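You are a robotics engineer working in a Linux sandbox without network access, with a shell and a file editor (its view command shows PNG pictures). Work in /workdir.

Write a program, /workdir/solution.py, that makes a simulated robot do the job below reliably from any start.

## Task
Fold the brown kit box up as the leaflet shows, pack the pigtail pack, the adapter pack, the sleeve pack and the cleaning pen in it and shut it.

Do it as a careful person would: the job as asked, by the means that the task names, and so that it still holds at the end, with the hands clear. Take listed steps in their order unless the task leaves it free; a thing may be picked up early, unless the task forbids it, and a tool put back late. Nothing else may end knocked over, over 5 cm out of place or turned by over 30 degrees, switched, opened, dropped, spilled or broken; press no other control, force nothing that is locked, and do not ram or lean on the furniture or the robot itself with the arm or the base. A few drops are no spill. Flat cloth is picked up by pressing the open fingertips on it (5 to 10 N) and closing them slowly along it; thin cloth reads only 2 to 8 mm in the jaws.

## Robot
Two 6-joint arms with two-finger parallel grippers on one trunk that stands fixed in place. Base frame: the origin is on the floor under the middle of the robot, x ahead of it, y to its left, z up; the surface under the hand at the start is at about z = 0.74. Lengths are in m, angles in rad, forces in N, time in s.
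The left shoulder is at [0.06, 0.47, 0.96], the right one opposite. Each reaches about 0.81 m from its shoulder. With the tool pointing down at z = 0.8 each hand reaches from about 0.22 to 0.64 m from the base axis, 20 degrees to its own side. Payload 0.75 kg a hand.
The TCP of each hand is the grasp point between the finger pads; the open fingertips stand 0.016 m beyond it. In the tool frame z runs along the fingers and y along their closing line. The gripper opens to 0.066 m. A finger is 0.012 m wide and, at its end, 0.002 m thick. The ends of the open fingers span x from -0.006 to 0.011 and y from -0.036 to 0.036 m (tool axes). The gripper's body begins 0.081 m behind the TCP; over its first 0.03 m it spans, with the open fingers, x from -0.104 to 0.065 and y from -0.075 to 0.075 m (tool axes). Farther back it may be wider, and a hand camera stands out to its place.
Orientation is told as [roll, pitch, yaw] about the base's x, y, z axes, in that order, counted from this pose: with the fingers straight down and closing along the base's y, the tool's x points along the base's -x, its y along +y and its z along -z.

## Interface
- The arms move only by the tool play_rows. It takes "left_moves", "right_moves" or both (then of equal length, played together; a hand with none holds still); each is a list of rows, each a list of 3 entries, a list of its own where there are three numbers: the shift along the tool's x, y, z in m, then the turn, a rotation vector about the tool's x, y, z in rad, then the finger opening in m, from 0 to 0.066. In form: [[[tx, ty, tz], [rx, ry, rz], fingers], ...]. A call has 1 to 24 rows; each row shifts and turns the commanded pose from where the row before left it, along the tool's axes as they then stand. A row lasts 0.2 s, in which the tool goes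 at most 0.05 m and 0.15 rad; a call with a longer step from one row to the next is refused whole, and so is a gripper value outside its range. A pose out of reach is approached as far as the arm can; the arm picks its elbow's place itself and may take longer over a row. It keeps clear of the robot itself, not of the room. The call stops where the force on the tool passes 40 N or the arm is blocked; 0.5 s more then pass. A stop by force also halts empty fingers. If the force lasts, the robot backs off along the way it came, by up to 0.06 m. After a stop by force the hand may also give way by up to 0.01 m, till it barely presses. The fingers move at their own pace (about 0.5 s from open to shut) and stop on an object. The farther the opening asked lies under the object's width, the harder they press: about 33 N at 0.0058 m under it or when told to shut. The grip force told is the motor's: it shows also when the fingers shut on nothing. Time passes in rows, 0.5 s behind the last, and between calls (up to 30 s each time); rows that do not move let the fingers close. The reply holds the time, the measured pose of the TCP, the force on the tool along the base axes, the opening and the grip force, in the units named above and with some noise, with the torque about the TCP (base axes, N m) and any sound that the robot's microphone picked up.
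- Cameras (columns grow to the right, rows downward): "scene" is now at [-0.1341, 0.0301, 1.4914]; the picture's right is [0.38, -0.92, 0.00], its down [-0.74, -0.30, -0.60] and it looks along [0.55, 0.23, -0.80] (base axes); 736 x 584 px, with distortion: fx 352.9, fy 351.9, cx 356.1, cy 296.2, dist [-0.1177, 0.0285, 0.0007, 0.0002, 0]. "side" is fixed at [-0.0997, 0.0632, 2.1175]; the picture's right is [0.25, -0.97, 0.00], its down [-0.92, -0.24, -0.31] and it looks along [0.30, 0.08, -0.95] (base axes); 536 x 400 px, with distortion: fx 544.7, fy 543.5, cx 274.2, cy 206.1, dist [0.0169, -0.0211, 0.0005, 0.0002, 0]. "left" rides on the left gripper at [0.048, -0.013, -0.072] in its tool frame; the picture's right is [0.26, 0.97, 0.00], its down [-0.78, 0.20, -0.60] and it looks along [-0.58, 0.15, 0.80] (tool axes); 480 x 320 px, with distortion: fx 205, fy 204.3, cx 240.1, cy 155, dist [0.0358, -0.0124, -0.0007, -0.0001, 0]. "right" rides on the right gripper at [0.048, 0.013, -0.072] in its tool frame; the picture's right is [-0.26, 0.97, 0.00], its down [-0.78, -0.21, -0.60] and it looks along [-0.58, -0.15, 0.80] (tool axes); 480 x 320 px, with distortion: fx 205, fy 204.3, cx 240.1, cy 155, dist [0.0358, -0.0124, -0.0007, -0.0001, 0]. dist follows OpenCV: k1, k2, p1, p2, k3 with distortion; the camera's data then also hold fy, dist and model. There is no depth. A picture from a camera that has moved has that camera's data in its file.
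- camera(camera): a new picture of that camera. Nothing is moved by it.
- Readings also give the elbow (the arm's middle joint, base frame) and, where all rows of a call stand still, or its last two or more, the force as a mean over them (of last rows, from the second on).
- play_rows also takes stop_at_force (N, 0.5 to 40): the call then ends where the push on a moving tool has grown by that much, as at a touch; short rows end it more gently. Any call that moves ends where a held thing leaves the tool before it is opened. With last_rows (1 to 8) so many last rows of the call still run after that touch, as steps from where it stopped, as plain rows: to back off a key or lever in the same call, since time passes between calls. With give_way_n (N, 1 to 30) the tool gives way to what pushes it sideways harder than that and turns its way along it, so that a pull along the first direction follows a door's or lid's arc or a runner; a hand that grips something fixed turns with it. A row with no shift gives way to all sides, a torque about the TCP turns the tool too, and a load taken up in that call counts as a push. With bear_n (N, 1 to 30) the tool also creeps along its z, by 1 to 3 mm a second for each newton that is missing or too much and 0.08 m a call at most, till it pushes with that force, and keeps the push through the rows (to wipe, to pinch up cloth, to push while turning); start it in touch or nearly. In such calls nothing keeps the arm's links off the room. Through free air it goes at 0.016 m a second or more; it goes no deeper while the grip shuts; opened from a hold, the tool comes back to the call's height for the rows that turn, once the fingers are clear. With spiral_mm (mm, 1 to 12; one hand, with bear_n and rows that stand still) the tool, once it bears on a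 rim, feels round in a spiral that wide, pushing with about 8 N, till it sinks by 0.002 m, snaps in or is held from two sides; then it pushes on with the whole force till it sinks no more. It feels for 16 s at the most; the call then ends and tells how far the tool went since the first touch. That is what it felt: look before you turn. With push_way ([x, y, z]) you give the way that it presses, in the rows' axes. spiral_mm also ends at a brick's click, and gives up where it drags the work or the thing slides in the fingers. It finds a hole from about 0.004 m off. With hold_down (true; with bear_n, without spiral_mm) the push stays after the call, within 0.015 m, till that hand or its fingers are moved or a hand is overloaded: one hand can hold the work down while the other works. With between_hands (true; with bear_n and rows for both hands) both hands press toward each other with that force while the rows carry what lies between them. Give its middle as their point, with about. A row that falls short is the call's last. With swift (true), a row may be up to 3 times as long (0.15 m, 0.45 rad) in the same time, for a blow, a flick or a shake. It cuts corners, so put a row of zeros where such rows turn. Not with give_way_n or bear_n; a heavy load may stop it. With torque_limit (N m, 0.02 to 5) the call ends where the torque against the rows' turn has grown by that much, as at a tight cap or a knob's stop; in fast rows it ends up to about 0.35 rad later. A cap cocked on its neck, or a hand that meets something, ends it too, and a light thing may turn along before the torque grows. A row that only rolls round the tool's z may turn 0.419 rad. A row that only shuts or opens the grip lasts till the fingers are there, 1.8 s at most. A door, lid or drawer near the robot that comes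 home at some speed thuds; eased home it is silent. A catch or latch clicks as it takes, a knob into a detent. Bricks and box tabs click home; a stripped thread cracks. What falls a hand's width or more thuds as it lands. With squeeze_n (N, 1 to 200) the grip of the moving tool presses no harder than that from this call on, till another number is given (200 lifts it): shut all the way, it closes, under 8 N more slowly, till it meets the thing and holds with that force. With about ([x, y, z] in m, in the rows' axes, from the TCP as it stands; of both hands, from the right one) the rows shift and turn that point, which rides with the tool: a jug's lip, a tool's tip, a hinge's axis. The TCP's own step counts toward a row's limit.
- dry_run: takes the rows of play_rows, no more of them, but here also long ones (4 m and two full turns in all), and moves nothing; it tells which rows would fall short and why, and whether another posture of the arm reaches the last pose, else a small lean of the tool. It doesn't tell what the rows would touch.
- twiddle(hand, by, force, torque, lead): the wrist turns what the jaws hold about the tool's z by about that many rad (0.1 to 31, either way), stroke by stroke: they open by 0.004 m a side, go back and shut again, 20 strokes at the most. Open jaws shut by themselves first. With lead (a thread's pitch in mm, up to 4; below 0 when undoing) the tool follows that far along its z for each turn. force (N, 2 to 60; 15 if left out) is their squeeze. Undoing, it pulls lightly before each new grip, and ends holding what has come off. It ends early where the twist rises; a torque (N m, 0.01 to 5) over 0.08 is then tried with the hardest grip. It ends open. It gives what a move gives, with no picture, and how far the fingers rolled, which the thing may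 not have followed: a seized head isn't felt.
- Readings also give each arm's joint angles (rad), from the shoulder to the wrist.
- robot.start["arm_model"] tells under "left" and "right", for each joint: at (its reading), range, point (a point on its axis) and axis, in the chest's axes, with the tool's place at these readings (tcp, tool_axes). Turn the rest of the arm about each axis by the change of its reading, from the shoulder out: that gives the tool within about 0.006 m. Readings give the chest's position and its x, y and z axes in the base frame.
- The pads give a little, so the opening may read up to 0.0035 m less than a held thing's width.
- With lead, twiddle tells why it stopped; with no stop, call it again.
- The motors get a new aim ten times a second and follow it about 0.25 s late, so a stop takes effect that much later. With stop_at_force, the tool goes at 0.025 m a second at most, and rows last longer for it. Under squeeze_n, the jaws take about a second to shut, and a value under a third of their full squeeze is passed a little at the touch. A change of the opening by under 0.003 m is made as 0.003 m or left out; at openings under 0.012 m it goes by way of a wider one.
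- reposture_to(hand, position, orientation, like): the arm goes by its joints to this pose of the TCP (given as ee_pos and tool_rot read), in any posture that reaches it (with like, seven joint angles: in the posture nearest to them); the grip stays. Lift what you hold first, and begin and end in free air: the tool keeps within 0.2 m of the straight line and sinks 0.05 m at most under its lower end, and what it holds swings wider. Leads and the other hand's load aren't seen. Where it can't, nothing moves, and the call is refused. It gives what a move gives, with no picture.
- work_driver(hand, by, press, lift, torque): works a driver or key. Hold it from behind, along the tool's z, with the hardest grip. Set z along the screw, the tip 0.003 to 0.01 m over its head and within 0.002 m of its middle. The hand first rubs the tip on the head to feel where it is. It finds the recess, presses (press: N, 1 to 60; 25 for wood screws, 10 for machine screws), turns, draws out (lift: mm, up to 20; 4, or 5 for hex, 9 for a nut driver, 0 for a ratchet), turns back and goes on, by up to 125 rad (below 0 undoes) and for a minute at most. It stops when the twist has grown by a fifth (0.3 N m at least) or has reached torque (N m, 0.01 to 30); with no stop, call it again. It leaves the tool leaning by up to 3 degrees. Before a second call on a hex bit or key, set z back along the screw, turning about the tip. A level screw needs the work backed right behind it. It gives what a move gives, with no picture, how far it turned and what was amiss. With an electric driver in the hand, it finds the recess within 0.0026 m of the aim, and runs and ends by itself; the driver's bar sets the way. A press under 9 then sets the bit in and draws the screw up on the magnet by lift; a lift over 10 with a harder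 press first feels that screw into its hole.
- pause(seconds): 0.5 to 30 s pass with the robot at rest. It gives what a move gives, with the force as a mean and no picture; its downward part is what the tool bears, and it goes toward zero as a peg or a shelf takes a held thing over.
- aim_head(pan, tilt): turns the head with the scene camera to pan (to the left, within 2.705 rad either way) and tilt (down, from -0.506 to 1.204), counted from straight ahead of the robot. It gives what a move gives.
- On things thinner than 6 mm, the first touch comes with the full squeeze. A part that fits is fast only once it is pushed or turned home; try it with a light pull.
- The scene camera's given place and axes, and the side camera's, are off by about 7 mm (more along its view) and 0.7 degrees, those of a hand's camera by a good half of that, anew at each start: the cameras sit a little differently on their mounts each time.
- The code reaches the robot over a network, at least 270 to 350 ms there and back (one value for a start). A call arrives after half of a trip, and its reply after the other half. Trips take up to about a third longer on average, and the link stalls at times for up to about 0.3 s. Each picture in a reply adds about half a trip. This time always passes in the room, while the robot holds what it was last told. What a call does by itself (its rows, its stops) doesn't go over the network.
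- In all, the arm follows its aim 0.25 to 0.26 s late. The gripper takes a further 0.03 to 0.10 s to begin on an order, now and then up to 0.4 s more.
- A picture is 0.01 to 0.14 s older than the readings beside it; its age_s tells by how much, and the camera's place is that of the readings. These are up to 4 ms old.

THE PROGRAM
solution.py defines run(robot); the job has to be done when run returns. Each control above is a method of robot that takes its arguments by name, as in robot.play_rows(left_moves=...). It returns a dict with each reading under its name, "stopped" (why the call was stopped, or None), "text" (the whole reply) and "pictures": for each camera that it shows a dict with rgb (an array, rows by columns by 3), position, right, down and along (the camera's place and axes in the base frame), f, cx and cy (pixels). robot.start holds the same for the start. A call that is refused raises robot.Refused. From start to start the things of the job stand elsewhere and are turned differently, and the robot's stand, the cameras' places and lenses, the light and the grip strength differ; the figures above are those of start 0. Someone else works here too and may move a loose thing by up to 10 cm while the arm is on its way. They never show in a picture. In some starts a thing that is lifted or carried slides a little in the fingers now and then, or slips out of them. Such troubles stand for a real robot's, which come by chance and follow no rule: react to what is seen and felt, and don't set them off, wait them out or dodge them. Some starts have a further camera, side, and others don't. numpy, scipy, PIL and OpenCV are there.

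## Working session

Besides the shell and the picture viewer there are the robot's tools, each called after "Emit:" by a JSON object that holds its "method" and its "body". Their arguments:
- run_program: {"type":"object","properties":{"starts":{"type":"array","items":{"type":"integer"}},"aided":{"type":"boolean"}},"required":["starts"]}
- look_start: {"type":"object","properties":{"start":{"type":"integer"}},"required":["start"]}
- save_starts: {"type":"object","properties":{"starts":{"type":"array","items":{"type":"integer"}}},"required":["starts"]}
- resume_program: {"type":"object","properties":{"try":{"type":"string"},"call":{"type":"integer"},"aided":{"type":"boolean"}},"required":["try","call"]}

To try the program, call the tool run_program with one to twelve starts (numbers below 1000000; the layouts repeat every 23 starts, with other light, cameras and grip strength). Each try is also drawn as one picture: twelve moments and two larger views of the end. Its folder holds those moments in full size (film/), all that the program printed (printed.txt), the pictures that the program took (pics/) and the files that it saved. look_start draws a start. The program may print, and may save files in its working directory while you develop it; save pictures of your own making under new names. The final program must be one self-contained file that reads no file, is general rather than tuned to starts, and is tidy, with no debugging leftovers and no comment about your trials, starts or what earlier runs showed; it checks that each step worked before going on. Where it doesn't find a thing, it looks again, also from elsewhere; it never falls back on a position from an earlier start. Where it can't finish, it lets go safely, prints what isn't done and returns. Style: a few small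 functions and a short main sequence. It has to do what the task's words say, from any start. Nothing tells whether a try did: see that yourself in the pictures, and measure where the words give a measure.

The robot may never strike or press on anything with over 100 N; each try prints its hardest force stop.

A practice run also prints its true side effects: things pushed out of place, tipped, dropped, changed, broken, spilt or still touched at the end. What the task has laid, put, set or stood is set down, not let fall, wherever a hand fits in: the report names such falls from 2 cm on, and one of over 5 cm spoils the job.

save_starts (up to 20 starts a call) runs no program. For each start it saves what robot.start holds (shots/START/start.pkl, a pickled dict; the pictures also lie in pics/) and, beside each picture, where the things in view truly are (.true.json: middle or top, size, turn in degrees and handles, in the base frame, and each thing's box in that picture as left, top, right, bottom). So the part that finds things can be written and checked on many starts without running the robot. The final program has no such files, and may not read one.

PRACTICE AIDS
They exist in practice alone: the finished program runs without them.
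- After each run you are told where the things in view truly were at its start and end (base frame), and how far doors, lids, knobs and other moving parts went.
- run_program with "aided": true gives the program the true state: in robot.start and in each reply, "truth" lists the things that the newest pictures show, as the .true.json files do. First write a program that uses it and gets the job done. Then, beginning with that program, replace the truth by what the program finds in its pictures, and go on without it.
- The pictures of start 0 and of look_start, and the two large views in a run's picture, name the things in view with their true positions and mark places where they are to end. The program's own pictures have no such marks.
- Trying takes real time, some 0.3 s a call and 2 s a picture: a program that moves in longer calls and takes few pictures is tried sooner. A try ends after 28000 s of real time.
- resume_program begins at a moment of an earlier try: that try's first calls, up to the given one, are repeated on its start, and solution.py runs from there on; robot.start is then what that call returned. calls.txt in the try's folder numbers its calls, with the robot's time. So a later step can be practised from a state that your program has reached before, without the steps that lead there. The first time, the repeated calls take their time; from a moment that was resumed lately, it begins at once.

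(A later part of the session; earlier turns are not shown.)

```bash
cd /workdir && cat src/70_pack.py src/75_close.py
```

```text
# ---------------------------------------------------------------- packing

SLOTS = {"pigtail pack": (-36, -29), "adapter pack": (-38, 46), "sleeve pack": (40, -30), "cleaning pen": (10, 28)}


def sight_items(rig, arm=None):
    """How well each loose item fits in a new picture, and its pose."""
    view = rig.look(arm)
    return Plan(view, clutter(rig, view)).find([name for name in ITEMS if name not in rig.packed])


def find_items(rig):
    """Look for the loose items with the head, and from several places with a hand for those that the head doesn't see."""
    for arm in rig.arms:
        aside(rig, arm)
    found = sight_items(rig)
    hidden = [name for name, (score, _) in found.items() if score < 0.3]
    for x, y, spin in ((0.27, -0.15, 180), (0.27, -0.28, 150), (0.27, 0, -170), (0.4, -0.15, 180), (0.4, -0.3, 150)):
        if any(found[name][0] < 0.45 for name in hidden):
            rig.go(rig.right, frame(tool(spin, 15, spin + 180), (x, y, 0.96)), wait=1)
            closer = sight_items(rig, rig.right)
            found.update({name: closer[name] for name in hidden if closer[name][0] > found[name][0]})
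    rig.items = {name: pose for name, (score, pose) in found.items() if score > 0.15}
    debug('items', {n[:3]: p.round(3) for n, p in rig.items.items()})


def plan_carry(rig, name, targets):
    """The best way to take an item to one of some poses: the arm, the opening, the grasp on the item and the pose at the end."""
    item, ways = on_table(*rig.items[name]), []
    for arm, target, spin, lean, tilt, along, gap in product(rig.arms, targets, (0, 180), (20, -20, 0, 27, -27), (0, 9, -9), (0, 0.015, -0.015), (0.02, 0.01)):
        grip = min(ITEMS[name][1] / 1000 + gap, OPEN)
        grasp = tip_at((along, 0, 0.006), tool(spin, lean))
        tilted = hinge(X, Z * 0.006, np.radians(tilt)) @ grasp
        fingers = place(item, [(along + x, s * (grip / 2 + 0.01), 0) for s in (-1, 1) for x in (-0.008, 0.008)])
        margin = min(room(rig, arm, np.array([item @ tilted, target @ grasp]), grip).min(), off_items(rig, fingers, name).min() + 0.006)
        if margin > 0:
            cost = abs(between(item, target)[2]) / 1000 - min(margin, 0.01) + abs(tilt) / 3000 + abs(along) / 5 + abs(lean) / 30000 - gap / 5 + 0.002 * (arm is rig.left)
            ways.append((cost, arm, grip, tilted, target @ grasp))
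    for _, arm, grip, grasp, end in sorted(ways, key=lambda way: way[0]):
        postures = [arm.posture(pose) for pose in (item @ grasp, end)]
        if all(q is not None and abs(q[5]) < 2.7 for q in postures):
            return arm, grip, grasp, end
    return None


def holds(arm, name):
    return -0.006 < arm.width - ITEMS[name][1] / 1000 < 0.004


def pick(rig, name, targets):
    """Grip an item after a close look; gives the arm and the pose in which it sets the item on a target, or None."""
    for _ in range(3):
        way, before = plan_carry(rig, name, targets), rig.items[name]
        if way is None:
            return None
        arm, grip, grasp, end = way
        aside(rig, other(rig, arm))
        hop(rig, arm, backed(on_table(*before) @ grasp, 0.075), grip, 110)
        score, rig.items[name] = sight_items(rig, arm)[name]
        if score < 0.15:
            return None
        moved = between(on_table(*before), on_table(*rig.items[name]))
        rig.items[name][2] = before[2] + (moved[2] + np.pi / 2) % np.pi - np.pi / 2
        if np.linalg.norm(moved[3:]) < 0.015 and abs(rig.items[name][2] - before[2]) < 0.25:
            start = on_table(*rig.items[name]) @ grasp
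            if rig.move({arm: [backed(start, 0.03), start]}, 0.015, wait=1):
                snap(rig, 'at item', arm, on_table(*rig.items[name]))
                set_grip(rig, arm, 0, 12)
                snap(rig, 'gripped', arm, on_table(*rig.items[name]))
                if holds(arm, name):
                    return arm, end
            return release(rig, arm, grip)


def carry(rig, name, targets):
    """Pick an item up and set it down at one of some poses. Tells whether it got there."""
    picked = pick(rig, name, targets)
    if picked is None:
        return False
    (arm, end), start = picked, picked[0].goal
    done = rig.move({arm: [raised(start, 85), raised(end, 85)]}, 0.025) and holds(arm, name)
    if not done and holds(arm, name):
        rig.move({arm: [raised(start, 85), raised(start, 25), start]}, 0.012, wait=1)
    done = done and rig.move({arm: [raised(end, 25), end]}, 0.012, wait=1) and holds(arm, name)
    snap(rig, 'put', arm)
    release(rig, arm, ITEMS[name][1] / 1000 + 0.008)
    return done


def slots(rig, name):
    return [rig.box @ frame(turn(Z * yaw), np.r_[SLOTS[name], 3] / 1000) for yaw in (np.pi / 2, -np.pi / 2)]


def draw_nearer(rig, name):
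    """Press on an item that no grasp reaches and draw it a little toward where the hands reach well."""
    top = np.r_[rig.items[name][:2], TABLE + ITEMS[name][2] / 1000 + 0.002]
    ends = [top + 0.05 * heading(bearing) for bearing in range(0, 360, 15)]
    end = min(ends, key=lambda end: np.linalg.norm(end[:2] - (0.38, -0.13)) - min(off_items(rig, end, name), 0.04) / 2)
    arm = rig.right if reaching(rig, rig.right, (top, end)) is not None else rig.left
    rotation = reaching(rig, arm, (top, end))
    if rotation is None:
        raise Failed(f"the {name} is out of reach")
    aside(rig, other(rig, arm))
    hop(rig, arm, tip_at(top + 0.015 * Z, rotation), 0)
    press(rig, arm, tip_at(top, rotation), 7)
    lead = 7 * (0.4 * unit(end - top) - Z)
    rig.move({arm: [Mark(tip_at(top, rotation), lead), Mark(tip_at(end, rotation), lead)]}, 0.008, wait=1)
    snap(rig, 'drawn', arm)
    aside(rig, arm)


def move_item(rig, name, targets):
    """Bring an item to one of some poses, or else nearer. Tells whether it got there."""
    if plan_carry(rig, name, targets) is None:
        return draw_nearer(rig, name)
    return carry(rig, name, targets)


def outline(name, poses):
    """Points round an item that lies at each x, y and yaw."""
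    half = np.add(ITEMS[name][:2], (40 * (name == "cleaning pen"), 0)) / 2000
    rim = np.array([(x * half[0], y * half[1], 0) for x, y in product((-1, 0, 1), repeat=2)])
    return np.array([place(on_table(*pose), rim) for pose in np.reshape(poses, (-1, 3))])


def off_work(site, points):
    """How far points are from the room that the blank and the hands need at a site."""
    x, y, _ = np.moveaxis(place(np.linalg.inv(site), points), -1, 0)
    return np.minimum(np.maximum(np.abs(x - 0.025) - 0.19, -0.17 - y), np.maximum(np.abs(x - 0.025) - 0.13, -0.265 - y))


def free_spots(rig, name, site, table):
    """Some poses for an item that are out of the way and on the table, whose known part is given as a polygon."""
    poses = np.array(list(product(np.arange(0.26, 0.56, 0.015), np.arange(-0.3, 0.1, 0.015), np.arange(4) * np.pi / 4)))
    points = outline(name, poses)
    inside = np.array([cv2.pointPolygonTest(table, (x, y), True) for x, y, _ in poses])
    margin = np.min([off_work(site, points).min(1) - 0.005, off_work(rig.box, points).min(1) + 0.05, off_items(rig, points, name).min(1) - 0.02,
                     off_leaflet(rig, points).min(1) - 0.03, inside + 0.035], 0)
    cost = np.linalg.norm(poses[:, :2] - (0.38, -0.13), axis=1) / 20 - np.minimum(margin, 0.012)
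    return [on_table(*poses[k]) @ frame(turn(Z * half)) for k in np.argsort(cost)[:4] if margin[k] > -0.005 for half in (0, np.pi)]


def clear_table(rig):
    """Move the items that lie where the blank is to be folded."""
    site = side_station(rig, "far")
    find_items(rig)
    known = [place(rig.box, RIM), place(rig.leaflet, [(0, -0.2, 0), (0, 0.2, 0)])] + [outline(*item)[0] for item in rig.items.items()]
    table = cv2.convexHull(np.vstack(known)[:, :2].astype(np.float32))
    for _ in range(8):
        blocking = sorted((off_work(site, outline(name, pose)).min(), name) for name, pose in rig.items.items())
        moves = [(name, spots) for gap, name in blocking if gap < 0 and (spots := free_spots(rig, name, site, table))]
        debug('blocking', [(round(g, 3), n) for g, n in blocking if g < 0], [(n, s[0][:2, 3]) for n, s in moves])
        if not moves:
            break
        move_item(rig, *moves[0])
        find_items(rig)
    aside(rig, rig.right)


def pack(rig):
    """Slide the tray to where the right hand reaches into it, and put the items in, the nearest first."""
    inside = (rig.right, spot(np.eye(4), (0, 46, 9), tool(90, 20, 90)), OPEN)
    bring(rig, station(rig, 0.34, 0.07, inside), LID)
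    find_items(rig)
    for _ in range(16):
        if not rig.items:
            break
        locate(rig)
        name = max(rig.items, key=lambda name: rig.items[name][1])
        if move_item(rig, name, slots(rig, name)):
            rig.packed.add(name)
            del rig.items[name]
        else:
            find_items(rig)
    aside(rig, rig.right)
    things(rig)
    if len(rig.packed) < len(ITEMS):
        raise Failed("not packed: " + ", ".join(set(ITEMS) - rig.packed))


# ---------------------------------------------------------------- the lid

WALL_TOP = Hold("right", (0, -89, 57), tool(0, 35, 90), 15)
BEHIND = spot(np.eye(4), (-30, 385, 16), tool(0, 52, -90))


def on_lid(x, y=218):
    return Hold("right", (x, y, 6), tool(70, 35, 80))


def fold_flap(rig):
    """Crease the flap only so far that it stays springy: it is what keeps the lid shut."""
    site = station(rig, 0.36, -0.11, on_lid(0, 200).on(rig))
    bring(rig, site, LID, WALL_TOP)
    aside(rig, rig.left)
    bring(rig, site, on_lid(0, 200))
    fold(rig, "flap", 44.2, -90, 115, leans=(25, 45))


def fold_wing(rig, end):
    """Fold a wing flat onto the lid, so that it springs back no further than upright."""
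    s = ENDS[end]
    edge = finger(crease_frame(np.eye(4), end + " wing", 10 * s), tool(90 * s), 51, 0).pose
    bring(rig, station(rig, 0.374 - 0.014 * s, -0.11, (rig.left, edge, 0.056), on_lid(-35 * s).on(rig)), on_lid(-35 * s))
    fold(rig, end + " wing", 43.2, 90 * s, 178, (10 * s, 22 * s), 30)


def on_panel(name, point, back, lid, flap=0):
    """Where a point of the flat blank is when the back wall, the lid and the flap stand at some angles."""
    return 1000 * place(panel_poses(np.eye(4), {"back wall": back, "lid": lid, "flap": flap})[name], np.divide(point, 1000))


def on_wing(back):
    """The tool's pose on the box for holding the near wing when the back wall stands at an angle."""
    rotation = turn(X * np.radians(back)) @ turn(Y * np.radians(10)) @ tool(-90, np.interp(back, (0, 40), (-15, 20)) - back, 90)
    return spot(np.eye(4), on_panel("lid", (-83.5, 245, 22), back, 0), rotation)


def lift_lid(rig):
    """Take the lid by its near wing and raise it with the back wall, so that it stays ajar of the table."""
    left = rig.left
    bring(rig, station(rig, 0.375, -0.11, (left, on_wing(0), 0.04), WALL_TOP.on(rig)), WALL_TOP, LID)
    hop(rig, left, rig.box @ on_wing(0), 0.04, 100)
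    set_grip(rig, left, 0, 8)
    snap(rig, 'pinched', left)
    require(left.width > 0.001, "the wing is not between the fingers")
    work(rig, left, [rig.box @ on_wing(back) for back in (5, 10, 20, 30, 40, 50, 60, 66, 50, 40, 30, 20)], 12, wait=1)
    set_grip(rig, left, 30)
    rig.go(left, backed(left.goal, 0.06))
    hop(rig, left, rig.box @ BEHIND, 0, 140)
    locate(rig, {"back wall": 15})
    snap(rig, 'behind', left)
    require(rig.folds["back wall"] > 7, "the lid does not stay raised")


def swing_lid(rig):
    """Get under the lid and push it over the tray, which the other hand holds down till the flap comes near."""
    left, right = rig.arms
    low = tool(0, 44, 90)

    def behind_lid(t, force=1.5, gap=2):
        back = min(0.88 * t, 90)
        point = on_panel("lid", (-35, 289.5, -gap - 24 * np.tan(np.radians(max(0, 60 - t)))), back, t - back)
        rotation = tool(0, np.interp(t, (30, 70, 130, 160), (52, 60, 58, 50)), -90)
        return pushing(spot(rig.box, point, rotation), rig.box, force * np.array([0, -sin(t), cos(t)]))

    let_go(rig, right)
    work(rig, right, [spot(rig.box, (0, -89, 68), low)], 8)
    press(rig, right, spot(rig.box, (0, -89, 58), low), 9)
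    work(rig, left, [spot(rig.box, (-30, 305, 16), tool(0, 52, -90))] + [behind_lid(t) for t in (25, 35, 45, *range(60, 141, 10), 147)], 12, wait=1)
    snap(rig, '147', left)
    let_go(rig, right)
    work(rig, right, [spot(rig.box, (0, -110, 76), low), spot(rig.box, (0, -160, 90), low)], 8)
    work(rig, left, [behind_lid(153), behind_lid(158)], 10, wait=1)
    rig.folds["back wall"] = 90
    locate(rig, {"lid": 67, "flap": 60})
    snap(rig, '158', left)
    rig.go(right, spot(rig.box, (25, -160, 150), tool(0, 25, 90)), frame(position=(0, -0.01, 0.03)) @ straddle(rig, 68, 55).pose, grip=straddle(rig, 68, 55).grip)
    work(rig, right, [straddle(rig, 69, 55)], 6, wait=1)
    snap(rig, 'on flap', right)
    work(rig, left, [behind_lid(158, 0), behind_lid(158, 0, 25)], 8)


def straddle(rig, lid, flap, down=30):
    """The mark with one finger on the lid and the other on its flap."""
    on_top, in_front = on_panel("lid", (25, 292, -1), 90, lid), on_panel("flap", (25, 318.3 + down, -1), 90, lid, flap)
    _, ahead, up = on_top - in_front
    return Mark(spot(rig.box, (on_top + in_front) / 2, tool(0, np.degrees(np.arctan2(up, ahead)), 90)), grip=np.hypot(ahead, up) / 1000)


def tuck(rig):
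    """Bend the flap in behind the front wall and press the lid home, with the other hand behind the back wall."""
    left, right = rig.arms
    rear = tool(90, 35, -90)

    def on_top(lid, lean, grip, force=2):
        return pushing(spot(rig.box, on_panel("lid", (25, 292, -1), 90, lid), tool(0, lean, 90), grip / 2), rig.box, (0, 0, -force), grip / 1000)

    rig.go(left, frame(position=0.09 * rig.box[:3, 1]) @ left.goal, spot(rig.box, (20, 125, 110), rear), spot(rig.box, (20, 118, 45), rear), grip=0.06)
    work(rig, left, [spot(rig.box, (20, 102, 42), rear)], 6, wait=1)
    snap(rig, 'backed', left)
    for mark in [straddle(rig, *pair) for pair in ((70, 72), (71, 90), (72, 108), (76, 108), (80, 104, 22))]:
        work(rig, right, [mark], 4, wait=1)
    snap(rig, 'in', right)
    for mark in (on_top(81, 25, 42), on_top(84, 10, 42), on_top(87, 0, 40), on_top(90, 0, 36), on_top(90, 0, 36, 8)):
        work(rig, right, [mark], 4, wait=1)
    snap(rig, 'home', right)
    work(rig, right, [right.goal, raised(right.goal, 70)], 5)
    aside(rig, right)
    work(rig, left, [spot(rig.box, (20, 125, 45), rear)], 10)
    aside(rig, left)


def shut(rig):
    """Swing the lid over and tuck its flap in."""
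    if not rig.right.push.any():
        hold(rig, WALL_TOP)
        hop(rig, rig.left, rig.box @ BEHIND, 0, 140)
    swing_lid(rig)
    tuck(rig)
    snap(rig, 'shut', rig.left)
    locate(rig, {"back wall": 90, "lid": 90, "flap": 90}, *({"back wall": back, "lid": lid, "flap": 60} for back, lid in ((85, 70), (70, 55), (45, 40))))
    require(rig.folds["back wall"] + rig.folds["lid"] > 171, "the lid does not stay shut")
```

Emit:
{"method": "run_program", "body": {"starts": [54,55,57,58,60,62], "aided": true}}

```text
start 54: the program ran to its end; ended at 151 s after 83 calls; force stops 2, the hardest at 65 N; side effects: none; picture: runs/110_start54/film.png
truly, at the start (base frame, m): brown kit box middle [0.283, 0.143, 0.741], turned 4.0 degrees; pigtail pack middle [0.247, -0.232, 0.75], turned 170.0 degrees; brown kit box inside top [0.283, 0.144, 0.743], turned 4.0 degrees; adapter pack middle [0.311, -0.126, 0.751], turned -109.0 degrees; sleeve pack middle [0.509, -0.272, 0.749], turned -128.0 degrees; cleaning pen middle [0.441, -0.178, 0.749], turned -49.0 degrees; brown kit box right front ear middle [0.409, 0.033, 0.741], turned to -0.0 degrees (shut 90.0, open 0.0); brown kit box front wall middle [0.291, 0.025, 0.741], turned to -0.0 degrees (shut 90.0, open 0.0); brown kit box wall top middle [0.293, -0.005, 0.741], turned to -0.0 degrees (shut 90.0, open 0.0); brown kit box right side middle [0.401, 0.151, 0.741], turned to 0.0 degrees (shut 90.0, open 0.0); brown kit box inner wall middle [0.295, -0.035, 0.741], turned to -0.0 degrees (shut 90.0, open 0.0); brown kit box left front ear middle [0.173, 0.017, 0.741], turned to -0.0 degrees (shut 90.0, open 0.0); brown kit box left side middle [0.165, 0.135, 0.741], turned to -0.0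 degrees (shut 90.0, open 0.0); brown kit box right back ear middle [0.393, 0.268, 0.741], turned to 0.0 degrees (shut 90.0, open 0.0); brown kit box back wall middle [0.275, 0.261, 0.741], turned to -0.0 degrees (shut 90.0, open 0.0); leaflet middle [0.682, 0.064, 0.873], turned -108.0 degrees
truly, at the end (base frame, m): brown kit box middle [0.327, 0.161, 0.742], turned 2.0 degrees; pigtail pack middle [0.247, -0.232, 0.75], turned 170.0 degrees; brown kit box inside top [0.327, 0.163, 0.743], turned 2.0 degrees; adapter pack middle [0.311, -0.126, 0.751], turned -109.0 degrees; sleeve pack middle [0.509, -0.272, 0.749], turned -128.0 degrees; cleaning pen middle [0.441, -0.178, 0.749], turned -49.0 degrees; brown kit box left lid wing middle [0.212, 0.393, 0.742], turned to 0.1 degrees (shut 90.0, open 0.0); brown kit box lid middle [0.32, 0.393, 0.741], turned to 0.0 degrees (shut 90.0, open 0.0); brown kit box back wall middle [0.323, 0.28, 0.741], turned to 0.0 degrees (shut 90.0, open 0.0); brown kit box left back ear middle [0.205, 0.276, 0.742], turned to 0.0 degrees (shut 90.0, open 0.0); brown kit box lid flap middle [0.317, 0.501, 0.742], turned to 0.0 degrees (shut 90.0, open 0.0); brown kit box right lid wing middle [0.428, 0.399, 0.742], turned to 0.1 degrees (shut 90.0, open 0.0); brown kit box right back ear middle [0.441, 0.282, 0.742], turned to 0.0 degrees (shut 90.0, open 0.0); brown kit box left side middle [0.208, 0.158, 0.742], turned to 0.0 degrees (shut 90.0, open 0.0); brown kit box right side middle [0.445, 0.165, 0.742], turned to 0.0 degrees (shut 90.0, open 0.0)
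truly, parts that move: brown kit box right front ear turns from 90 (shut) to 0 (open) degrees: -0 at the start, -0 to -0 on the way, 0 at the end; brown kit box front wall turns from 90 (shut) to 0 (open) degrees: -0 at the start, -0 to -0 on the way, -0 at the end; brown kit box wall top turns from 90 (shut) to 0 (open) degrees: -0 at the start, -0.1 to -0 on the way, -0 at the end; brown kit box right side turns from 90 (shut) to 0 (open) degrees: 0 at the start, 0 to 0 on the way, 0 at the end; brown kit box inner wall turns from 90 (shut) to 0 (open) degrees: -0 at the start, -0 to 0.2 on the way, 0.1 at the end; brown kit box left front ear turns from 90 (shut) to 0 (open) degrees: -0 at the start, -0 to -0 on the way, 0 at the end; brown kit box left side turns from 90 (shut) to 0 (open) degrees: -0 at the start, -0 to -0 on the way, 0 at the end; brown kit box right back ear turns from 90 (shut) to 0 (open) degrees: 0 at the start, 0 to 0 on the way, 0 at the end
Could not raise the far side: the right hand does not reach the box.
Could not raise the far side: the right hand does not reach the box.
Could not raise the far side: the right hand does not reach the box.
Could not raise the far side: the right hand does not reach the box.
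NOT DONE far_side

start 55: the program ran to its end; ended at 1076 s after 598 calls; force stops 1, the hardest at 41 N; side effects: none; picture: runs/110_start55/film.png
truly, at the start (base frame, m): brown kit box middle [0.345, 0.05, 0.741], turned 16.0 degrees; pigtail pack middle [0.477, -0.225, 0.75], turned -162.0 degrees; brown kit box inside top [0.345, 0.052, 0.743], turned 16.0 degrees; adapter pack middle [0.618, -0.141, 0.751], turned 86.0 degrees; sleeve pack middle [0.362, -0.258, 0.749], turned -140.0 degrees; cleaning pen middle [0.206, -0.188, 0.749], turned -113.0 degrees; brown kit box front wall middle [0.377, -0.063, 0.741], turned to -0.0 degrees (shut 90.0, open 0.0); brown kit box left side middle [0.231, 0.018, 0.741], turned to 0.0 degrees (shut 90.0, open 0.0); brown kit box wall top middle [0.385, -0.092, 0.741], turned to -0.0 degrees (shut 90.0, open 0.0); brown kit box right side middle [0.459, 0.082, 0.741], turned to 0.0 degrees (shut 90.0, open 0.0); brown kit box back wall middle [0.313, 0.164, 0.741], turned to -0.0 degrees (shut 90.0, open 0.0); brown kit box left front ear middle [0.263, -0.095, 0.741], turned to -0.0 degrees (shut 90.0, open 0.0); brown kit box inner wall middle [0.393, -0.12, 0.741], turned to -0.0 degrees (shut 90.0, open 0.0); brown kit box right front ear middle [0.49, -0.031, 0.741], turned to -0.0 degrees (shut 90.0, open 0.0); brown kit box left back ear middle [0.2, 0.132, 0.741], turned to 0.0 degrees (shut 90.0, open 0.0); brown kit box right back ear middle [0.427, 0.196, 0.741], turned to 0.0 degrees (shut 90.0, open 0.0)
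truly, at the end (base frame, m): brown kit box middle [0.372, -0.107, 0.741], turned -1.0 degrees; pigtail pack middle [0.335, -0.137, 0.753], turned -92.0 degrees; brown kit box inside top [0.372, -0.105, 0.743], turned -1.0 degrees; adapter pack middle [0.339, -0.069, 0.754], turned 89.0 degrees; sleeve pack middle [0.408, -0.141, 0.752], turned -92.0 degrees; cleaning pen middle [0.385, -0.066, 0.752], turned 87.0 degrees; brown kit box wall top middle [0.371, -0.195, 0.794], turned to 92.4 degrees (shut 90.0, open 0.0); brown kit box left front ear middle [0.308, -0.194, 0.768], turned to 89.6 degrees (shut 90.0, open 0.0); brown kit box front wall middle [0.371, -0.199, 0.768], turned to 89.5 degrees (shut 90.0, open 0.0); brown kit box lid flap middle [0.371, -0.187, 0.771], turned to 87.0 degrees (shut 90.0, open 0.0); brown kit box inner wall middle [0.371, -0.191, 0.768], turned to 86.8 degrees (shut 90.0, open 0.0); brown kit box right front ear middle [0.433, -0.196, 0.768], turned to 89.6 degrees (shut 90.0, open 0.0); brown kit box left lid wing middle [0.288, -0.102, 0.773], turned to 97.0 degrees (shut 90.0, open 0.0); brown kit box left side middle [0.28, -0.105, 0.768], turned to 89.4 degrees (shut 90.0, open 0.0); brown kit box lid middle [0.372, -0.1, 0.794], turned to 92.8 degrees (shut 90.0, open 0.0)
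truly, parts that move: brown kit box front wall turns from 90 (shut) to 0 (open) degrees: -0 at the start, -0.2 to 91.1 on the way, 89.5 at the end; brown kit box left side turns from 90 (shut) to 0 (open) degrees: 0 at the start, 0 to 133.7 on the way, 89.4 at the end; brown kit box wall top turns from 90 (shut) to 0 (open) degrees: -0 at the start, -0.1 to 111.3 on the way, 92.4 at the end; brown kit box right side turns from 90 (shut) to 0 (open) degrees: 0 at the start, 0 to 125.7 on the way, 89.4 at the end; brown kit box back wall turns from 90 (shut) to 0 (open) degrees: -0 at the start, -0.4 to 90.5 on the way, 87.8 at the end; brown kit box left front ear turns from 90 (shut) to 0 (open) degrees: -0 at the start, -0 to 114 on the way, 89.6 at the end; brown kit box inner wall turns from 90 (shut) to 0 (open) degrees: -0 at the start, -0.6 to 107.1 on the way, 86.8 at the end; brown kit box right front ear turns from 90 (shut) to 0 (open) degrees: -0 at the start, -0 to 116.4 on the way, 89.6 at the end
done

start 57: the program ran to its end; ended at 1117 s after 622 calls; force stops 0; side effects: none; picture: runs/110_start57/film.png
truly, at the start (base frame, m): brown kit box middle [0.401, 0.119, 0.741], turned -13.0 degrees; pigtail pack middle [0.536, -0.2, 0.75], turned 69.0 degrees; brown kit box inside top [0.401, 0.121, 0.743], turned -13.0 degrees; adapter pack middle [0.441, -0.12, 0.751], turned 9.0 degrees; sleeve pack middle [0.334, -0.24, 0.749], turned 85.0 degrees; cleaning pen middle [0.299, -0.135, 0.749], turned 42.0 degrees; brown kit box left side middle [0.286, 0.146, 0.741], turned to 0.0 degrees (shut 90.0, open 0.0); brown kit box left front ear middle [0.259, 0.032, 0.741], turned to -0.0 degrees (shut 90.0, open 0.0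); brown kit box front wall middle [0.374, 0.004, 0.741], turned to -0.0 degrees (shut 90.0, open 0.0); brown kit box wall top middle [0.367, -0.025, 0.741], turned to -0.0 degrees (shut 90.0, open 0.0); brown kit box left back ear middle [0.313, 0.26, 0.741], turned to 0.0 degrees (shut 90.0, open 0.0); brown kit box inner wall middle [0.36, -0.054, 0.741], turned to -0.0 degrees (shut 90.0, open 0.0); brown kit box back wall middle [0.428, 0.234, 0.741], turned to -0.0 degrees (shut 90.0, open 0.0); brown kit box right side middle [0.516, 0.092, 0.741], turned to 0.0 degrees (shut 90.0, open 0.0); brown kit box right front ear middle [0.489, -0.023, 0.741], turned to -0.0 degrees (shut 90.0, open 0.0); brown kit box right back ear middle [0.543, 0.206, 0.741], turned to 0.0 degrees (shut 90.0, open 0.0)
truly, at the end (base frame, m): brown kit box middle [0.374, -0.104, 0.741], turned 1.0 degrees; pigtail pack middle [0.34, -0.136, 0.753], turned 90.0 degrees; brown kit box inside top [0.374, -0.102, 0.743], turned 1.0 degrees; adapter pack middle [0.338, -0.066, 0.754], turned 89.0 degrees; sleeve pack middle [0.416, -0.139, 0.752], turned 90.0 degrees; cleaning pen middle [0.385, -0.064, 0.752], turned 90.0 degrees; brown kit box wall top middle [0.375, -0.192, 0.794], turned to 94.7 degrees (shut 90.0, open 0.0); brown kit box left front ear middle [0.313, -0.193, 0.768], turned to 89.6 degrees (shut 90.0, open 0.0); brown kit box front wall middle [0.375, -0.196, 0.768], turned to 89.5 degrees (shut 90.0, open 0.0); brown kit box lid flap middle [0.375, -0.184, 0.772], turned to 87.2 degrees (shut 90.0, open 0.0); brown kit box inner wall middle [0.375, -0.188, 0.768], turned to 84.5 degrees (shut 90.0, open 0.0); brown kit box right front ear middle [0.437, -0.191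, 0.768], turned to 89.6 degrees (shut 90.0, open 0.0); brown kit box left lid wing middle [0.29, -0.101, 0.774], turned to 97.0 degrees (shut 90.0, open 0.0); brown kit box left side middle [0.283, -0.105, 0.768], turned to 89.8 degrees (shut 90.0, open 0.0); brown kit box lid middle [0.374, -0.097, 0.794], turned to 92.5 degrees (shut 90.0, open 0.0); brown kit box right lid wing middle [0.459, -0.099, 0.774], turned to 96.5 degrees (shut 90.0, open 0.0)
truly, parts that move: brown kit box left side turns from 90 (shut) to 0 (open) degrees: 0 at the start, 0 to 133.9 on the way, 89.8 at the end; brown kit box left front ear turns from 90 (shut) to 0 (open) degrees: -0 at the start, -1.4 to 116 on the way, 89.6 at the end; brown kit box front wall turns from 90 (shut) to 0 (open) degrees: -0 at the start, -0.2 to 90.5 on the way, 89.5 at the end; brown kit box wall top turns from 90 (shut) to 0 (open) degrees: -0 at the start, -0.2 to 114.6 on the way, 94.7 at the end; brown kit box left back ear turns from 90 (shut) to 0 (open) degrees: 0 at the start, -1.4 to 169.4 on the way, 89.5 at the end; brown kit box inner wall turns from 90 (shut) to 0 (open) degrees: -0 at the start, -2.1 to 105.5 on the way, 84.5 at the end; brown kit box back wall turns from 90 (shut) to 0 (open) degrees: -0 at the start, -0.7 to 90.5 on the way, 87.7 at the end; brown kit box right side turns from 90 (shut) to 0 (open) degrees: 0 at the start, 0 to 121.2 on the way, 89.8 at the end
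done

start 58: the program ran to its end; ended at 1423 s after 807 calls; force stops 0; side effects: none; picture: runs/110_start58/film.png
truly, at the start (base frame, m): brown kit box middle [0.375, 0.16, 0.741], turned 11.0 degrees; pigtail pack middle [0.317, -0.119, 0.75], turned 172.0 degrees; brown kit box inside top [0.375, 0.162, 0.743], turned 11.0 degrees; adapter pack middle [0.568, -0.152, 0.751], turned 118.0 degrees; sleeve pack middle [0.394, -0.238, 0.749], turned 94.0 degrees; cleaning pen middle [0.237, -0.176, 0.749], turned -106.0 degrees; brown kit box left side middle [0.259, 0.137, 0.741], turned to 0.0 degrees (shut 90.0, open 0.0); brown kit box front wall middle [0.398, 0.044, 0.741], turned to -0.0 degrees (shut 90.0, open 0.0); brown kit box left front ear middle [0.282, 0.021, 0.741], turned to -0.0 degrees (shut 90.0, open 0.0); brown kit box wall top middle [0.404, 0.015, 0.741], turned to -0.0 degrees (shut 90.0, open 0.0); brown kit box inner wall middle [0.41, -0.014, 0.741], turned to -0.0 degrees (shut 90.0, open 0.0); brown kit box back wall middle [0.352, 0.276, 0.741], turned to -0.0 degrees (shut 90.0, open 0.0); brown kit box right side middle [0.491, 0.183, 0.741], turned to 0.0 degrees (shut 90.0, open 0.0); brown kit box left back ear middle [0.236, 0.252, 0.741], turned to 0.0 degrees (shut 90.0, open 0.0); brown kit box right front ear middle [0.514, 0.068, 0.741], turned to -0.0 degrees (shut 90.0, open 0.0); leaflet middle [0.638, 0.142, 0.873], turned -90.0 degrees
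truly, at the end (base frame, m): brown kit box middle [0.37, -0.119, 0.741], turned 2.0 degrees; pigtail pack middle [0.334, -0.143, 0.753], turned 91.0 degrees; brown kit box inside top [0.37, -0.117, 0.743], turned 2.0 degrees; adapter pack middle [0.339, -0.072, 0.754], turned 91.0 degrees; sleeve pack middle [0.41, -0.145, 0.752], turned 89.0 degrees; cleaning pen middle [0.384, -0.079, 0.752], turned 89.0 degrees; brown kit box wall top middle [0.372, -0.207, 0.794], turned to 93.9 degrees (shut 90.0, open 0.0); brown kit box left front ear middle [0.31, -0.209, 0.768], turned to 89.6 degrees (shut 90.0, open 0.0); brown kit box front wall middle [0.372, -0.211, 0.768], turned to 89.5 degrees (shut 90.0, open 0.0); brown kit box lid flap middle [0.372, -0.199, 0.77], turned to 87.0 degrees (shut 90.0, open 0.0); brown kit box inner wall middle [0.372, -0.204, 0.768], turned to 85.4 degrees (shut 90.0, open 0.0); brown kit box right front ear middle [0.434, -0.205, 0.768], turned to 89.6 degrees (shut 90.0, open 0.0); brown kit box left lid wing middle [0.285, -0.118, 0.773], turned to 96.6 degrees (shut 90.0, open 0.0); brown kit box left side middle [0.278, -0.122, 0.768], turned to 89.7 degrees (shut 90.0, open 0.0); brown kit box lid middle [0.369, -0.112, 0.793], turned to 92.8 degrees (shut 90.0, open 0.0); brown kit box right side middle [0.461, -0.116, 0.768], turned to 89.7 degrees (shut 90.0, open 0.0)
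truly, parts that move: brown kit box left side turns from 90 (shut) to 0 (open) degrees: 0 at the start, 0 to 133.6 on the way, 89.7 at the end; brown kit box front wall turns from 90 (shut) to 0 (open) degrees: -0 at the start, -0.5 to 90.5 on the way, 89.5 at the end; brown kit box left front ear turns from 90 (shut) to 0 (open) degrees: -0 at the start, -0 to 117.3 on the way, 89.6 at the end; brown kit box wall top turns from 90 (shut) to 0 (open) degrees: -0 at the start, -0.1 to 113.9 on the way, 93.9 at the end; brown kit box inner wall turns from 90 (shut) to 0 (open) degrees: -0 at the start, -2.4 to 105.8 on the way, 85.4 at the end; brown kit box back wall turns from 90 (shut) to 0 (open) degrees: -0 at the start, -1.2 to 90.5 on the way, 87.9 at the end; brown kit box right side turns from 90 (shut) to 0 (open) degrees: 0 at the start, 0 to 123.8 on the way, 89.7 at the end; brown kit box left back ear turns from 90 (shut) to 0 (open) degrees: 0 at the start, 0 to 169.8 on the way, 92.1 at the end
Could not fold the flap: the flap slipped off the finger.
Could not fold the flap: the flap could not be lifted.
Could not raise the lid: the lid does not stay raised.
done

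start 60: the program ran to its end; ended at 1114 s after 632 calls; force stops 0; side effects: none; picture: runs/110_start60/film.png
truly, at the start (base frame, m): brown kit box middle [0.359, 0.163, 0.741], turned 22.0 degrees; pigtail pack middle [0.554, -0.081, 0.75], turned -41.0 degrees; brown kit box inside top [0.359, 0.164, 0.743], turned 22.0 degrees; adapter pack middle [0.574, -0.198, 0.751], turned -153.0 degrees; sleeve pack middle [0.44, -0.16, 0.749], turned -132.0 degrees; cleaning pen middle [0.247, -0.277, 0.749], turned -76.0 degrees; brown kit box front wall middle [0.403, 0.053, 0.741], turned to -0.0 degrees (shut 90.0, open 0.0); brown kit box left front ear middle [0.293, 0.01, 0.741], turned to -0.0 degrees (shut 90.0, open 0.0); brown kit box wall top middle [0.414, 0.025, 0.741], turned to -0.0 degrees (shut 90.0, open 0.0); brown kit box left side middle [0.249, 0.119, 0.741], turned to 0.0 degrees (shut 90.0, open 0.0); brown kit box inner wall middle [0.424, -0.003, 0.741], turned to -0.0 degrees (shut 90.0, open 0.0); brown kit box right front ear middle [0.512, 0.097, 0.741], turned to -0.0 degrees (shut 90.0, open 0.0); brown kit box right side middle [0.469, 0.206, 0.741], turned to 0.0 degrees (shut 90.0, open 0.0); brown kit box back wall middle [0.316, 0.273, 0.741], turned to -0.0 degrees (shut 90.0, open 0.0); brown kit box left back ear middle [0.206, 0.228, 0.741], turned to 0.0 degrees (shut 90.0, open 0.0); brown kit box right back ear middle [0.426, 0.315, 0.741], turned to 0.0 degrees (shut 90.0, open 0.0)
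truly, at the end (base frame, m): brown kit box middle [0.37, -0.108, 0.741], turned 2.0 degrees; pigtail pack middle [0.328, -0.135, 0.753], turned -91.0 degrees; brown kit box inside top [0.37, -0.107, 0.743], turned 2.0 degrees; adapter pack middle [0.335, -0.067, 0.754], turned -91.0 degrees; sleeve pack middle [0.411, -0.14, 0.752], turned -89.0 degrees; cleaning pen middle [0.382, -0.086, 0.752], turned -88.0 degrees; brown kit box wall top middle [0.373, -0.197, 0.794], turned to 93.1 degrees (shut 90.0, open 0.0); brown kit box left front ear middle [0.311, -0.199, 0.768], turned to 89.6 degrees (shut 90.0, open 0.0); brown kit box front wall middle [0.373, -0.2, 0.768], turned to 89.5 degrees (shut 90.0, open 0.0); brown kit box inner wall middle [0.373, -0.193, 0.768], turned to 86.1 degrees (shut 90.0, open 0.0); brown kit box lid flap middle [0.373, -0.189, 0.77], turned to 86.8 degrees (shut 90.0, open 0.0); brown kit box right front ear middle [0.435, -0.195, 0.768], turned to 89.6 degrees (shut 90.0, open 0.0); brown kit box left lid wing middle [0.286, -0.107, 0.773], turned to 96.5 degrees (shut 90.0, open 0.0); brown kit box left side middle [0.279, -0.111, 0.768], turned to 89.5 degrees (shut 90.0, open 0.0); brown kit box lid middle [0.37, -0.101, 0.793], turned to 93.0 degrees (shut 90.0, open 0.0); brown kit box right lid wing middle [0.455, -0.102, 0.773], turned to 95.0 degrees (shut 90.0, open 0.0)
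truly, parts that move: brown kit box front wall turns from 90 (shut) to 0 (open) degrees: -0 at the start, -0.3 to 92.5 on the way, 89.5 at the end; brown kit box left front ear turns from 90 (shut) to 0 (open) degrees: -0 at the start, -0 to 117.1 on the way, 89.6 at the end; brown kit box wall top turns from 90 (shut) to 0 (open) degrees: -0 at the start, -0.1 to 114.3 on the way, 93.1 at the end; brown kit box left side turns from 90 (shut) to 0 (open) degrees: 0 at the start, 0 to 133.6 on the way, 89.5 at the end; brown kit box inner wall turns from 90 (shut) to 0 (open) degrees: -0 at the start, -3.1 to 109.9 on the way, 86.1 at the end; brown kit box right front ear turns from 90 (shut) to 0 (open) degrees: -0 at the start, -0 to 119.2 on the way, 89.6 at the end; brown kit box right side turns from 90 (shut) to 0 (open) degrees: 0 at the start, 0 to 124.1 on the way, 89.5 at the end; brown kit box back wall turns from 90 (shut) to 0 (open) degrees: -0 at the start, -0.6 to 90.5 on the way, 87.8 at the end
Could not pack the items: the right hand does not reach [ 0.541 -0.068  0.762].
done

start 62: the program ran to its end; ended at 448 s after 236 calls; force stops 1, the hardest at 40 N; side effects: none; picture: runs/110_start62/film.png
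truly, at the start (base frame, m): brown kit box middle [0.315, 0.001, 0.741], turned 33.0 degrees; pigtail pack middle [0.495, -0.264, 0.75], turned -128.0 degrees; brown kit box inside top [0.314, 0.002, 0.743], turned 33.0 degrees; adapter pack middle [0.395, -0.274, 0.751], turned 164.0 degrees; sleeve pack middle [0.306, -0.285, 0.749], turned 156.0 degrees; cleaning pen middle [0.225, -0.226, 0.749], turned -98.0 degrees; brown kit box left side middle [0.215, -0.063, 0.741], turned to 0.0 degrees (shut 90.0, open 0.0); brown kit box front wall middle [0.379, -0.099, 0.741], turned to -0.0 degrees (shut 90.0, open 0.0); brown kit box back wall middle [0.251, 0.1, 0.741], turned to -0.0 degrees (shut 90.0, open 0.0); brown kit box left front ear middle [0.279, -0.162, 0.741], turned to -0.0 degrees (shut 90.0, open 0.0); brown kit box left back ear middle [0.152, 0.036, 0.741], turned to 0.0 degrees (shut 90.0, open 0.0); brown kit box wall top middle [0.395, -0.124, 0.741], turned to -0.0 degrees (shut 90.0, open 0.0); brown kit box right side middle [0.414, 0.064, 0.741], turned to 0.0 degrees (shut 90.0, open 0.0); brown kit box inner wall middle [0.411, -0.149, 0.741], turned to -0.0 degrees (shut 90.0, open 0.0); brown kit box right front ear middle [0.478, -0.035, 0.741], turned to -0.0 degrees (shut 90.0, open 0.0); brown kit box right back ear middle [0.351, 0.163, 0.741], turned to 0.0 degrees (shut 90.0, open 0.0)
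truly, at the end (base frame, m): brown kit box middle [0.346, 0.074, 0.742], turned 31.0 degrees; pigtail pack middle [0.495, -0.264, 0.75], turned -128.0 degrees; brown kit box inside top [0.345, 0.075, 0.743], turned 31.0 degrees; adapter pack middle [0.395, -0.274, 0.751], turned 164.0 degrees; sleeve pack middle [0.306, -0.285, 0.749], turned 156.0 degrees; cleaning pen middle [0.225, -0.226, 0.749], turned -98.0 degrees; brown kit box right lid wing middle [0.319, 0.33, 0.742], turned to 0.0 degrees (shut 90.0, open 0.0); brown kit box lid flap middle [0.172, 0.366, 0.742], turned to 0.0 degrees (shut 90.0, open 0.0); brown kit box lid middle [0.228, 0.272, 0.741], turned to 0.0 degrees (shut 90.0, open 0.0); brown kit box right back ear middle [0.387, 0.235, 0.747], turned to -0.5 degrees (shut 90.0, open 0.0); brown kit box back wall middle [0.285, 0.175, 0.742], turned to -0.0 degrees (shut 90.0, open 0.0); brown kit box left lid wing middle [0.133, 0.22, 0.742], turned to 0.0 degrees (shut 90.0, open 0.0); brown kit box left back ear middle [0.184, 0.114, 0.742], turned to 0.0 degrees (shut 90.0, open 0.0); brown kit box left front ear middle [0.304, -0.088, 0.742], turned to 0.0 degrees (shut 90.0, open 0.0); brown kit box right side middle [0.447, 0.134, 0.747], turned to 11.5 degrees (shut 90.0, open 0.0)
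truly, parts that move: brown kit box left side turns from 90 (shut) to 0 (open) degrees: 0 at the start, 0 to 0.1 on the way, 0.1 at the end; brown kit box front wall turns from 90 (shut) to 0 (open) degrees: -0 at the start, -0 to 0.1 on the way, 0 at the end; brown kit box back wall turns from 90 (shut) to 0 (open) degrees: -0 at the start, -0.1 to 0.1 on the way, -0 at the end; brown kit box left front ear turns from 90 (shut) to 0 (open) degrees: -0 at the start, -0 to -0 on the way, 0 at the end; brown kit box left back ear turns from 90 (shut) to 0 (open) degrees: 0 at the start, 0 to 0 on the way, 0 at the end; brown kit box wall top turns from 90 (shut) to 0 (open) degrees: -0 at the start, -0 to 0.2 on the way, 0.1 at the end; brown kit box right side turns from 90 (shut) to 0 (open) degrees: 0 at the start, 0 to 36.8 on the way, 11.5 at the end; brown kit box inner wall turns from 90 (shut) to 0 (open) degrees: -0 at the start, -0 to -0 on the way, -0 at the end
Could not raise the far side: the far side could not be lifted.
Could not raise the far side: the far side slipped off the finger.
Could not raise the far side: the box is not in sight.
Could not raise the far side: the box is not in sight.
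NOT DONE far_side
```

```bash
cd /workdir && cat dev/l && dev/l 110_start54 | cut -c1-260 | tail -32
```

```text
#!/bin/bash
# l RUN [pattern]: the log, without the routine lines
for d in /workdir/runs/$1*; do echo "## $(basename $d)"; grep -v "^   [cas]\|^   pig\|^   pressed\|^station\|^saved\|^calibration\|^\[\|^ \[\|^leaflet\|^blocking \[\] " $d/log.txt | awk '!/^located/ || /[A-Za-z]=|\{.+\}/' | cut -c1-165 | grep "${2:-.}"; done
## 110_start54
===== survey
===== clear_table
items {'cle': array([ 0.385, -0.187, -0.793]), 'ada': array([ 0.228, -0.143,  1.261]), 'pig': array([ 0.154, -0.241, -0.205]), 'sle': array([ 0.485, -0.294,  0.673])
===== place
   STOP 81.1 stopped in row 5 (right hand): the force on the tool passed its limit at 65 N (the readings are from after the stop); the commanded pose is now the meas
   STOP 83.5 stopped in row 8 (right hand): the force on the tool passed its limit at 59 N (the readings are from after the stop); the commanded pose is now the meas
===== far_side
FAILED raise the far side the right hand does not reach the box 
FAILED raise the far side the right hand does not reach the box 
FAILED raise the far side the right hand does not reach the box 
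FAILED raise the far side the right hand does not reach the box 
```

```bash
cd /workdir && dev/l 110_start62 | cut -c1-230 | grep -v "^   [a-z][a-z][a-z] " | tail -60
```

```text
## 110_start62
===== survey
===== clear_table
items {'cle': array([ 0.195, -0.124,  1.461]), 'ada': array([ 0.364, -0.168, -0.205]), 'pig': array([ 0.452, -0.151,  0.942]), 'sle': array([ 0.276, -0.183, -0.354])
===== place
===== far_side
 152 seated gf 4.4 shift -9.7 [0.333 0.107 24] [42 -3 -1] [-14  -2   6] F [10  2  9] w57.0 
 155 lifted gf 0.0 [0.334 0.106 24] [  4 -13  34] [-51 -11  41] F [ 6 -6 -5] w55.8 
 167 seated gf 5.0 shift -10.0 [0.335 0.106 24] [42 -2 -1] [-15  -2   6] F [13  1  9] w57.7 
 171 lifted gf 0.1 [0.331 0.104 26] [  5 -13  35] [-50 -11  42] F [ 7 -7 -4] w55.8 
 183 seated gf 6.3 shift -10.0 [0.332 0.104 26] [40 -3 -1] [-18  -2   6] F [12  2  7] w57.7 
 186 lifted gf 0.0 [0.329 0.102 27] [  5 -14  35] [-51 -11  42] F [ 8 -7 -4] w55.8 
 198 seated gf 4.9 shift -10.0 [0.329 0.102 27] [38 -3 -1] [-19  -2   6] F [10  4 11] w57.3 
 202 lifted gf 0.0 [0.327 0.101 29] [  4 -13  34] [-52 -11  41] F [ 7 -8 -4] w55.8 
 214 seated gf 4.8 shift -10.0 [0.328 0.101 29] [35 -4  0] [-22  -4   7] F [13  3 12] w57.3 
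 218 lifted gf 0.1 [0.325 0.099 30] [  5 -13  34] [-50 -11  41] F [ 7 -7 -4] w55.8 
 230 seated gf 4.6 shift -10.0 [0.326 0.099 30] [34 -5 -1] [-23  -5   7] F [13  3 13] w57.3 
 233 lifted gf 0.2 [0.322 0.097 32] [  5 -14  34] [-50 -11  40] F [ 8 -7 -4] w55.8 
FAILED raise the far side the far side could not be lifted 
 312 seated gf 3.1 shift -10.0 [0.339 0.077 31] [34 -5 -1] [-23  -3   5] F [10 -2  5] w57.0 
 315 lifted gf 0.1 [0.340 0.077 31] [ -2 -12  35] [-57  -9  41] F [ 4 -8 -4] w55.8 
 327 seated gf 3.9 shift -10.0 [0.341 0.076 31] [29 -6 -1] [-27  -5   6] F [9 3 8] w57.0 
 331 lifted gf 0.0 [0.342 0.076 31] [ -3 -11  36] [-59  -8  43] F [ 4 -8 -5] w55.8 
 343 seated gf 5.1 shift -10.0 [0.343 0.075 31] [35 -4 -1] [-22  -3   6] F [12  4 11] w57.3 
   STOP 345.9 stopped in row 9 (right hand): the force on the tool passed its limit at 40 N (the readings are from after the stop); the commanded pose is now the mea
 350 lifted gf 0.0 [0.344 0.075 31] Rs=6 [ 0 -8 32] [-55  -6  38] F [ 4 -6 -4] w55.8 
 362 seated gf 4.6 shift -10.0 [0.344 0.075 31] [41  0 -1] [-16   0   5] F [15 -2 11] w57.3 
 366 lifted gf 0.1 [0.343 0.074 31] Rs=10 [ 0 -9 33] [-56  -6  39] F [ 4 -7 -4] w55.8 
 378 seated gf 5.5 shift -10.0 [0.344 0.074 31] [34 -2  0] [-23  -1   6] F [14  3 12] w57.7 
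 381 lifted gf 2.1 [0.344 0.074 31] Rs=37 [12 -3 30] [-45  -2  36] F [ 9 -8 -8] w56.7 
 385 set [0.344 0.074 31] Rs=14 [63  0 10] [ 7  0 16] F [ 1 -1  2] w55.8 
 392 upright gf 0.0 [0.344 0.074 31] Rs=12 [-28  -1  37] [-83   0  45] F [ 4 -7 -3] w55.8 
 392 folded gf 0.0 [0.344 0.074 31] [-28  -1  37] [-83   0  45] F [ 4 -7 -3] w55.8 
FAILED raise the far side the far side slipped off the finger 
FAILED raise the far side the box is not in sight 
FAILED raise the far side the box is not in sight 
```

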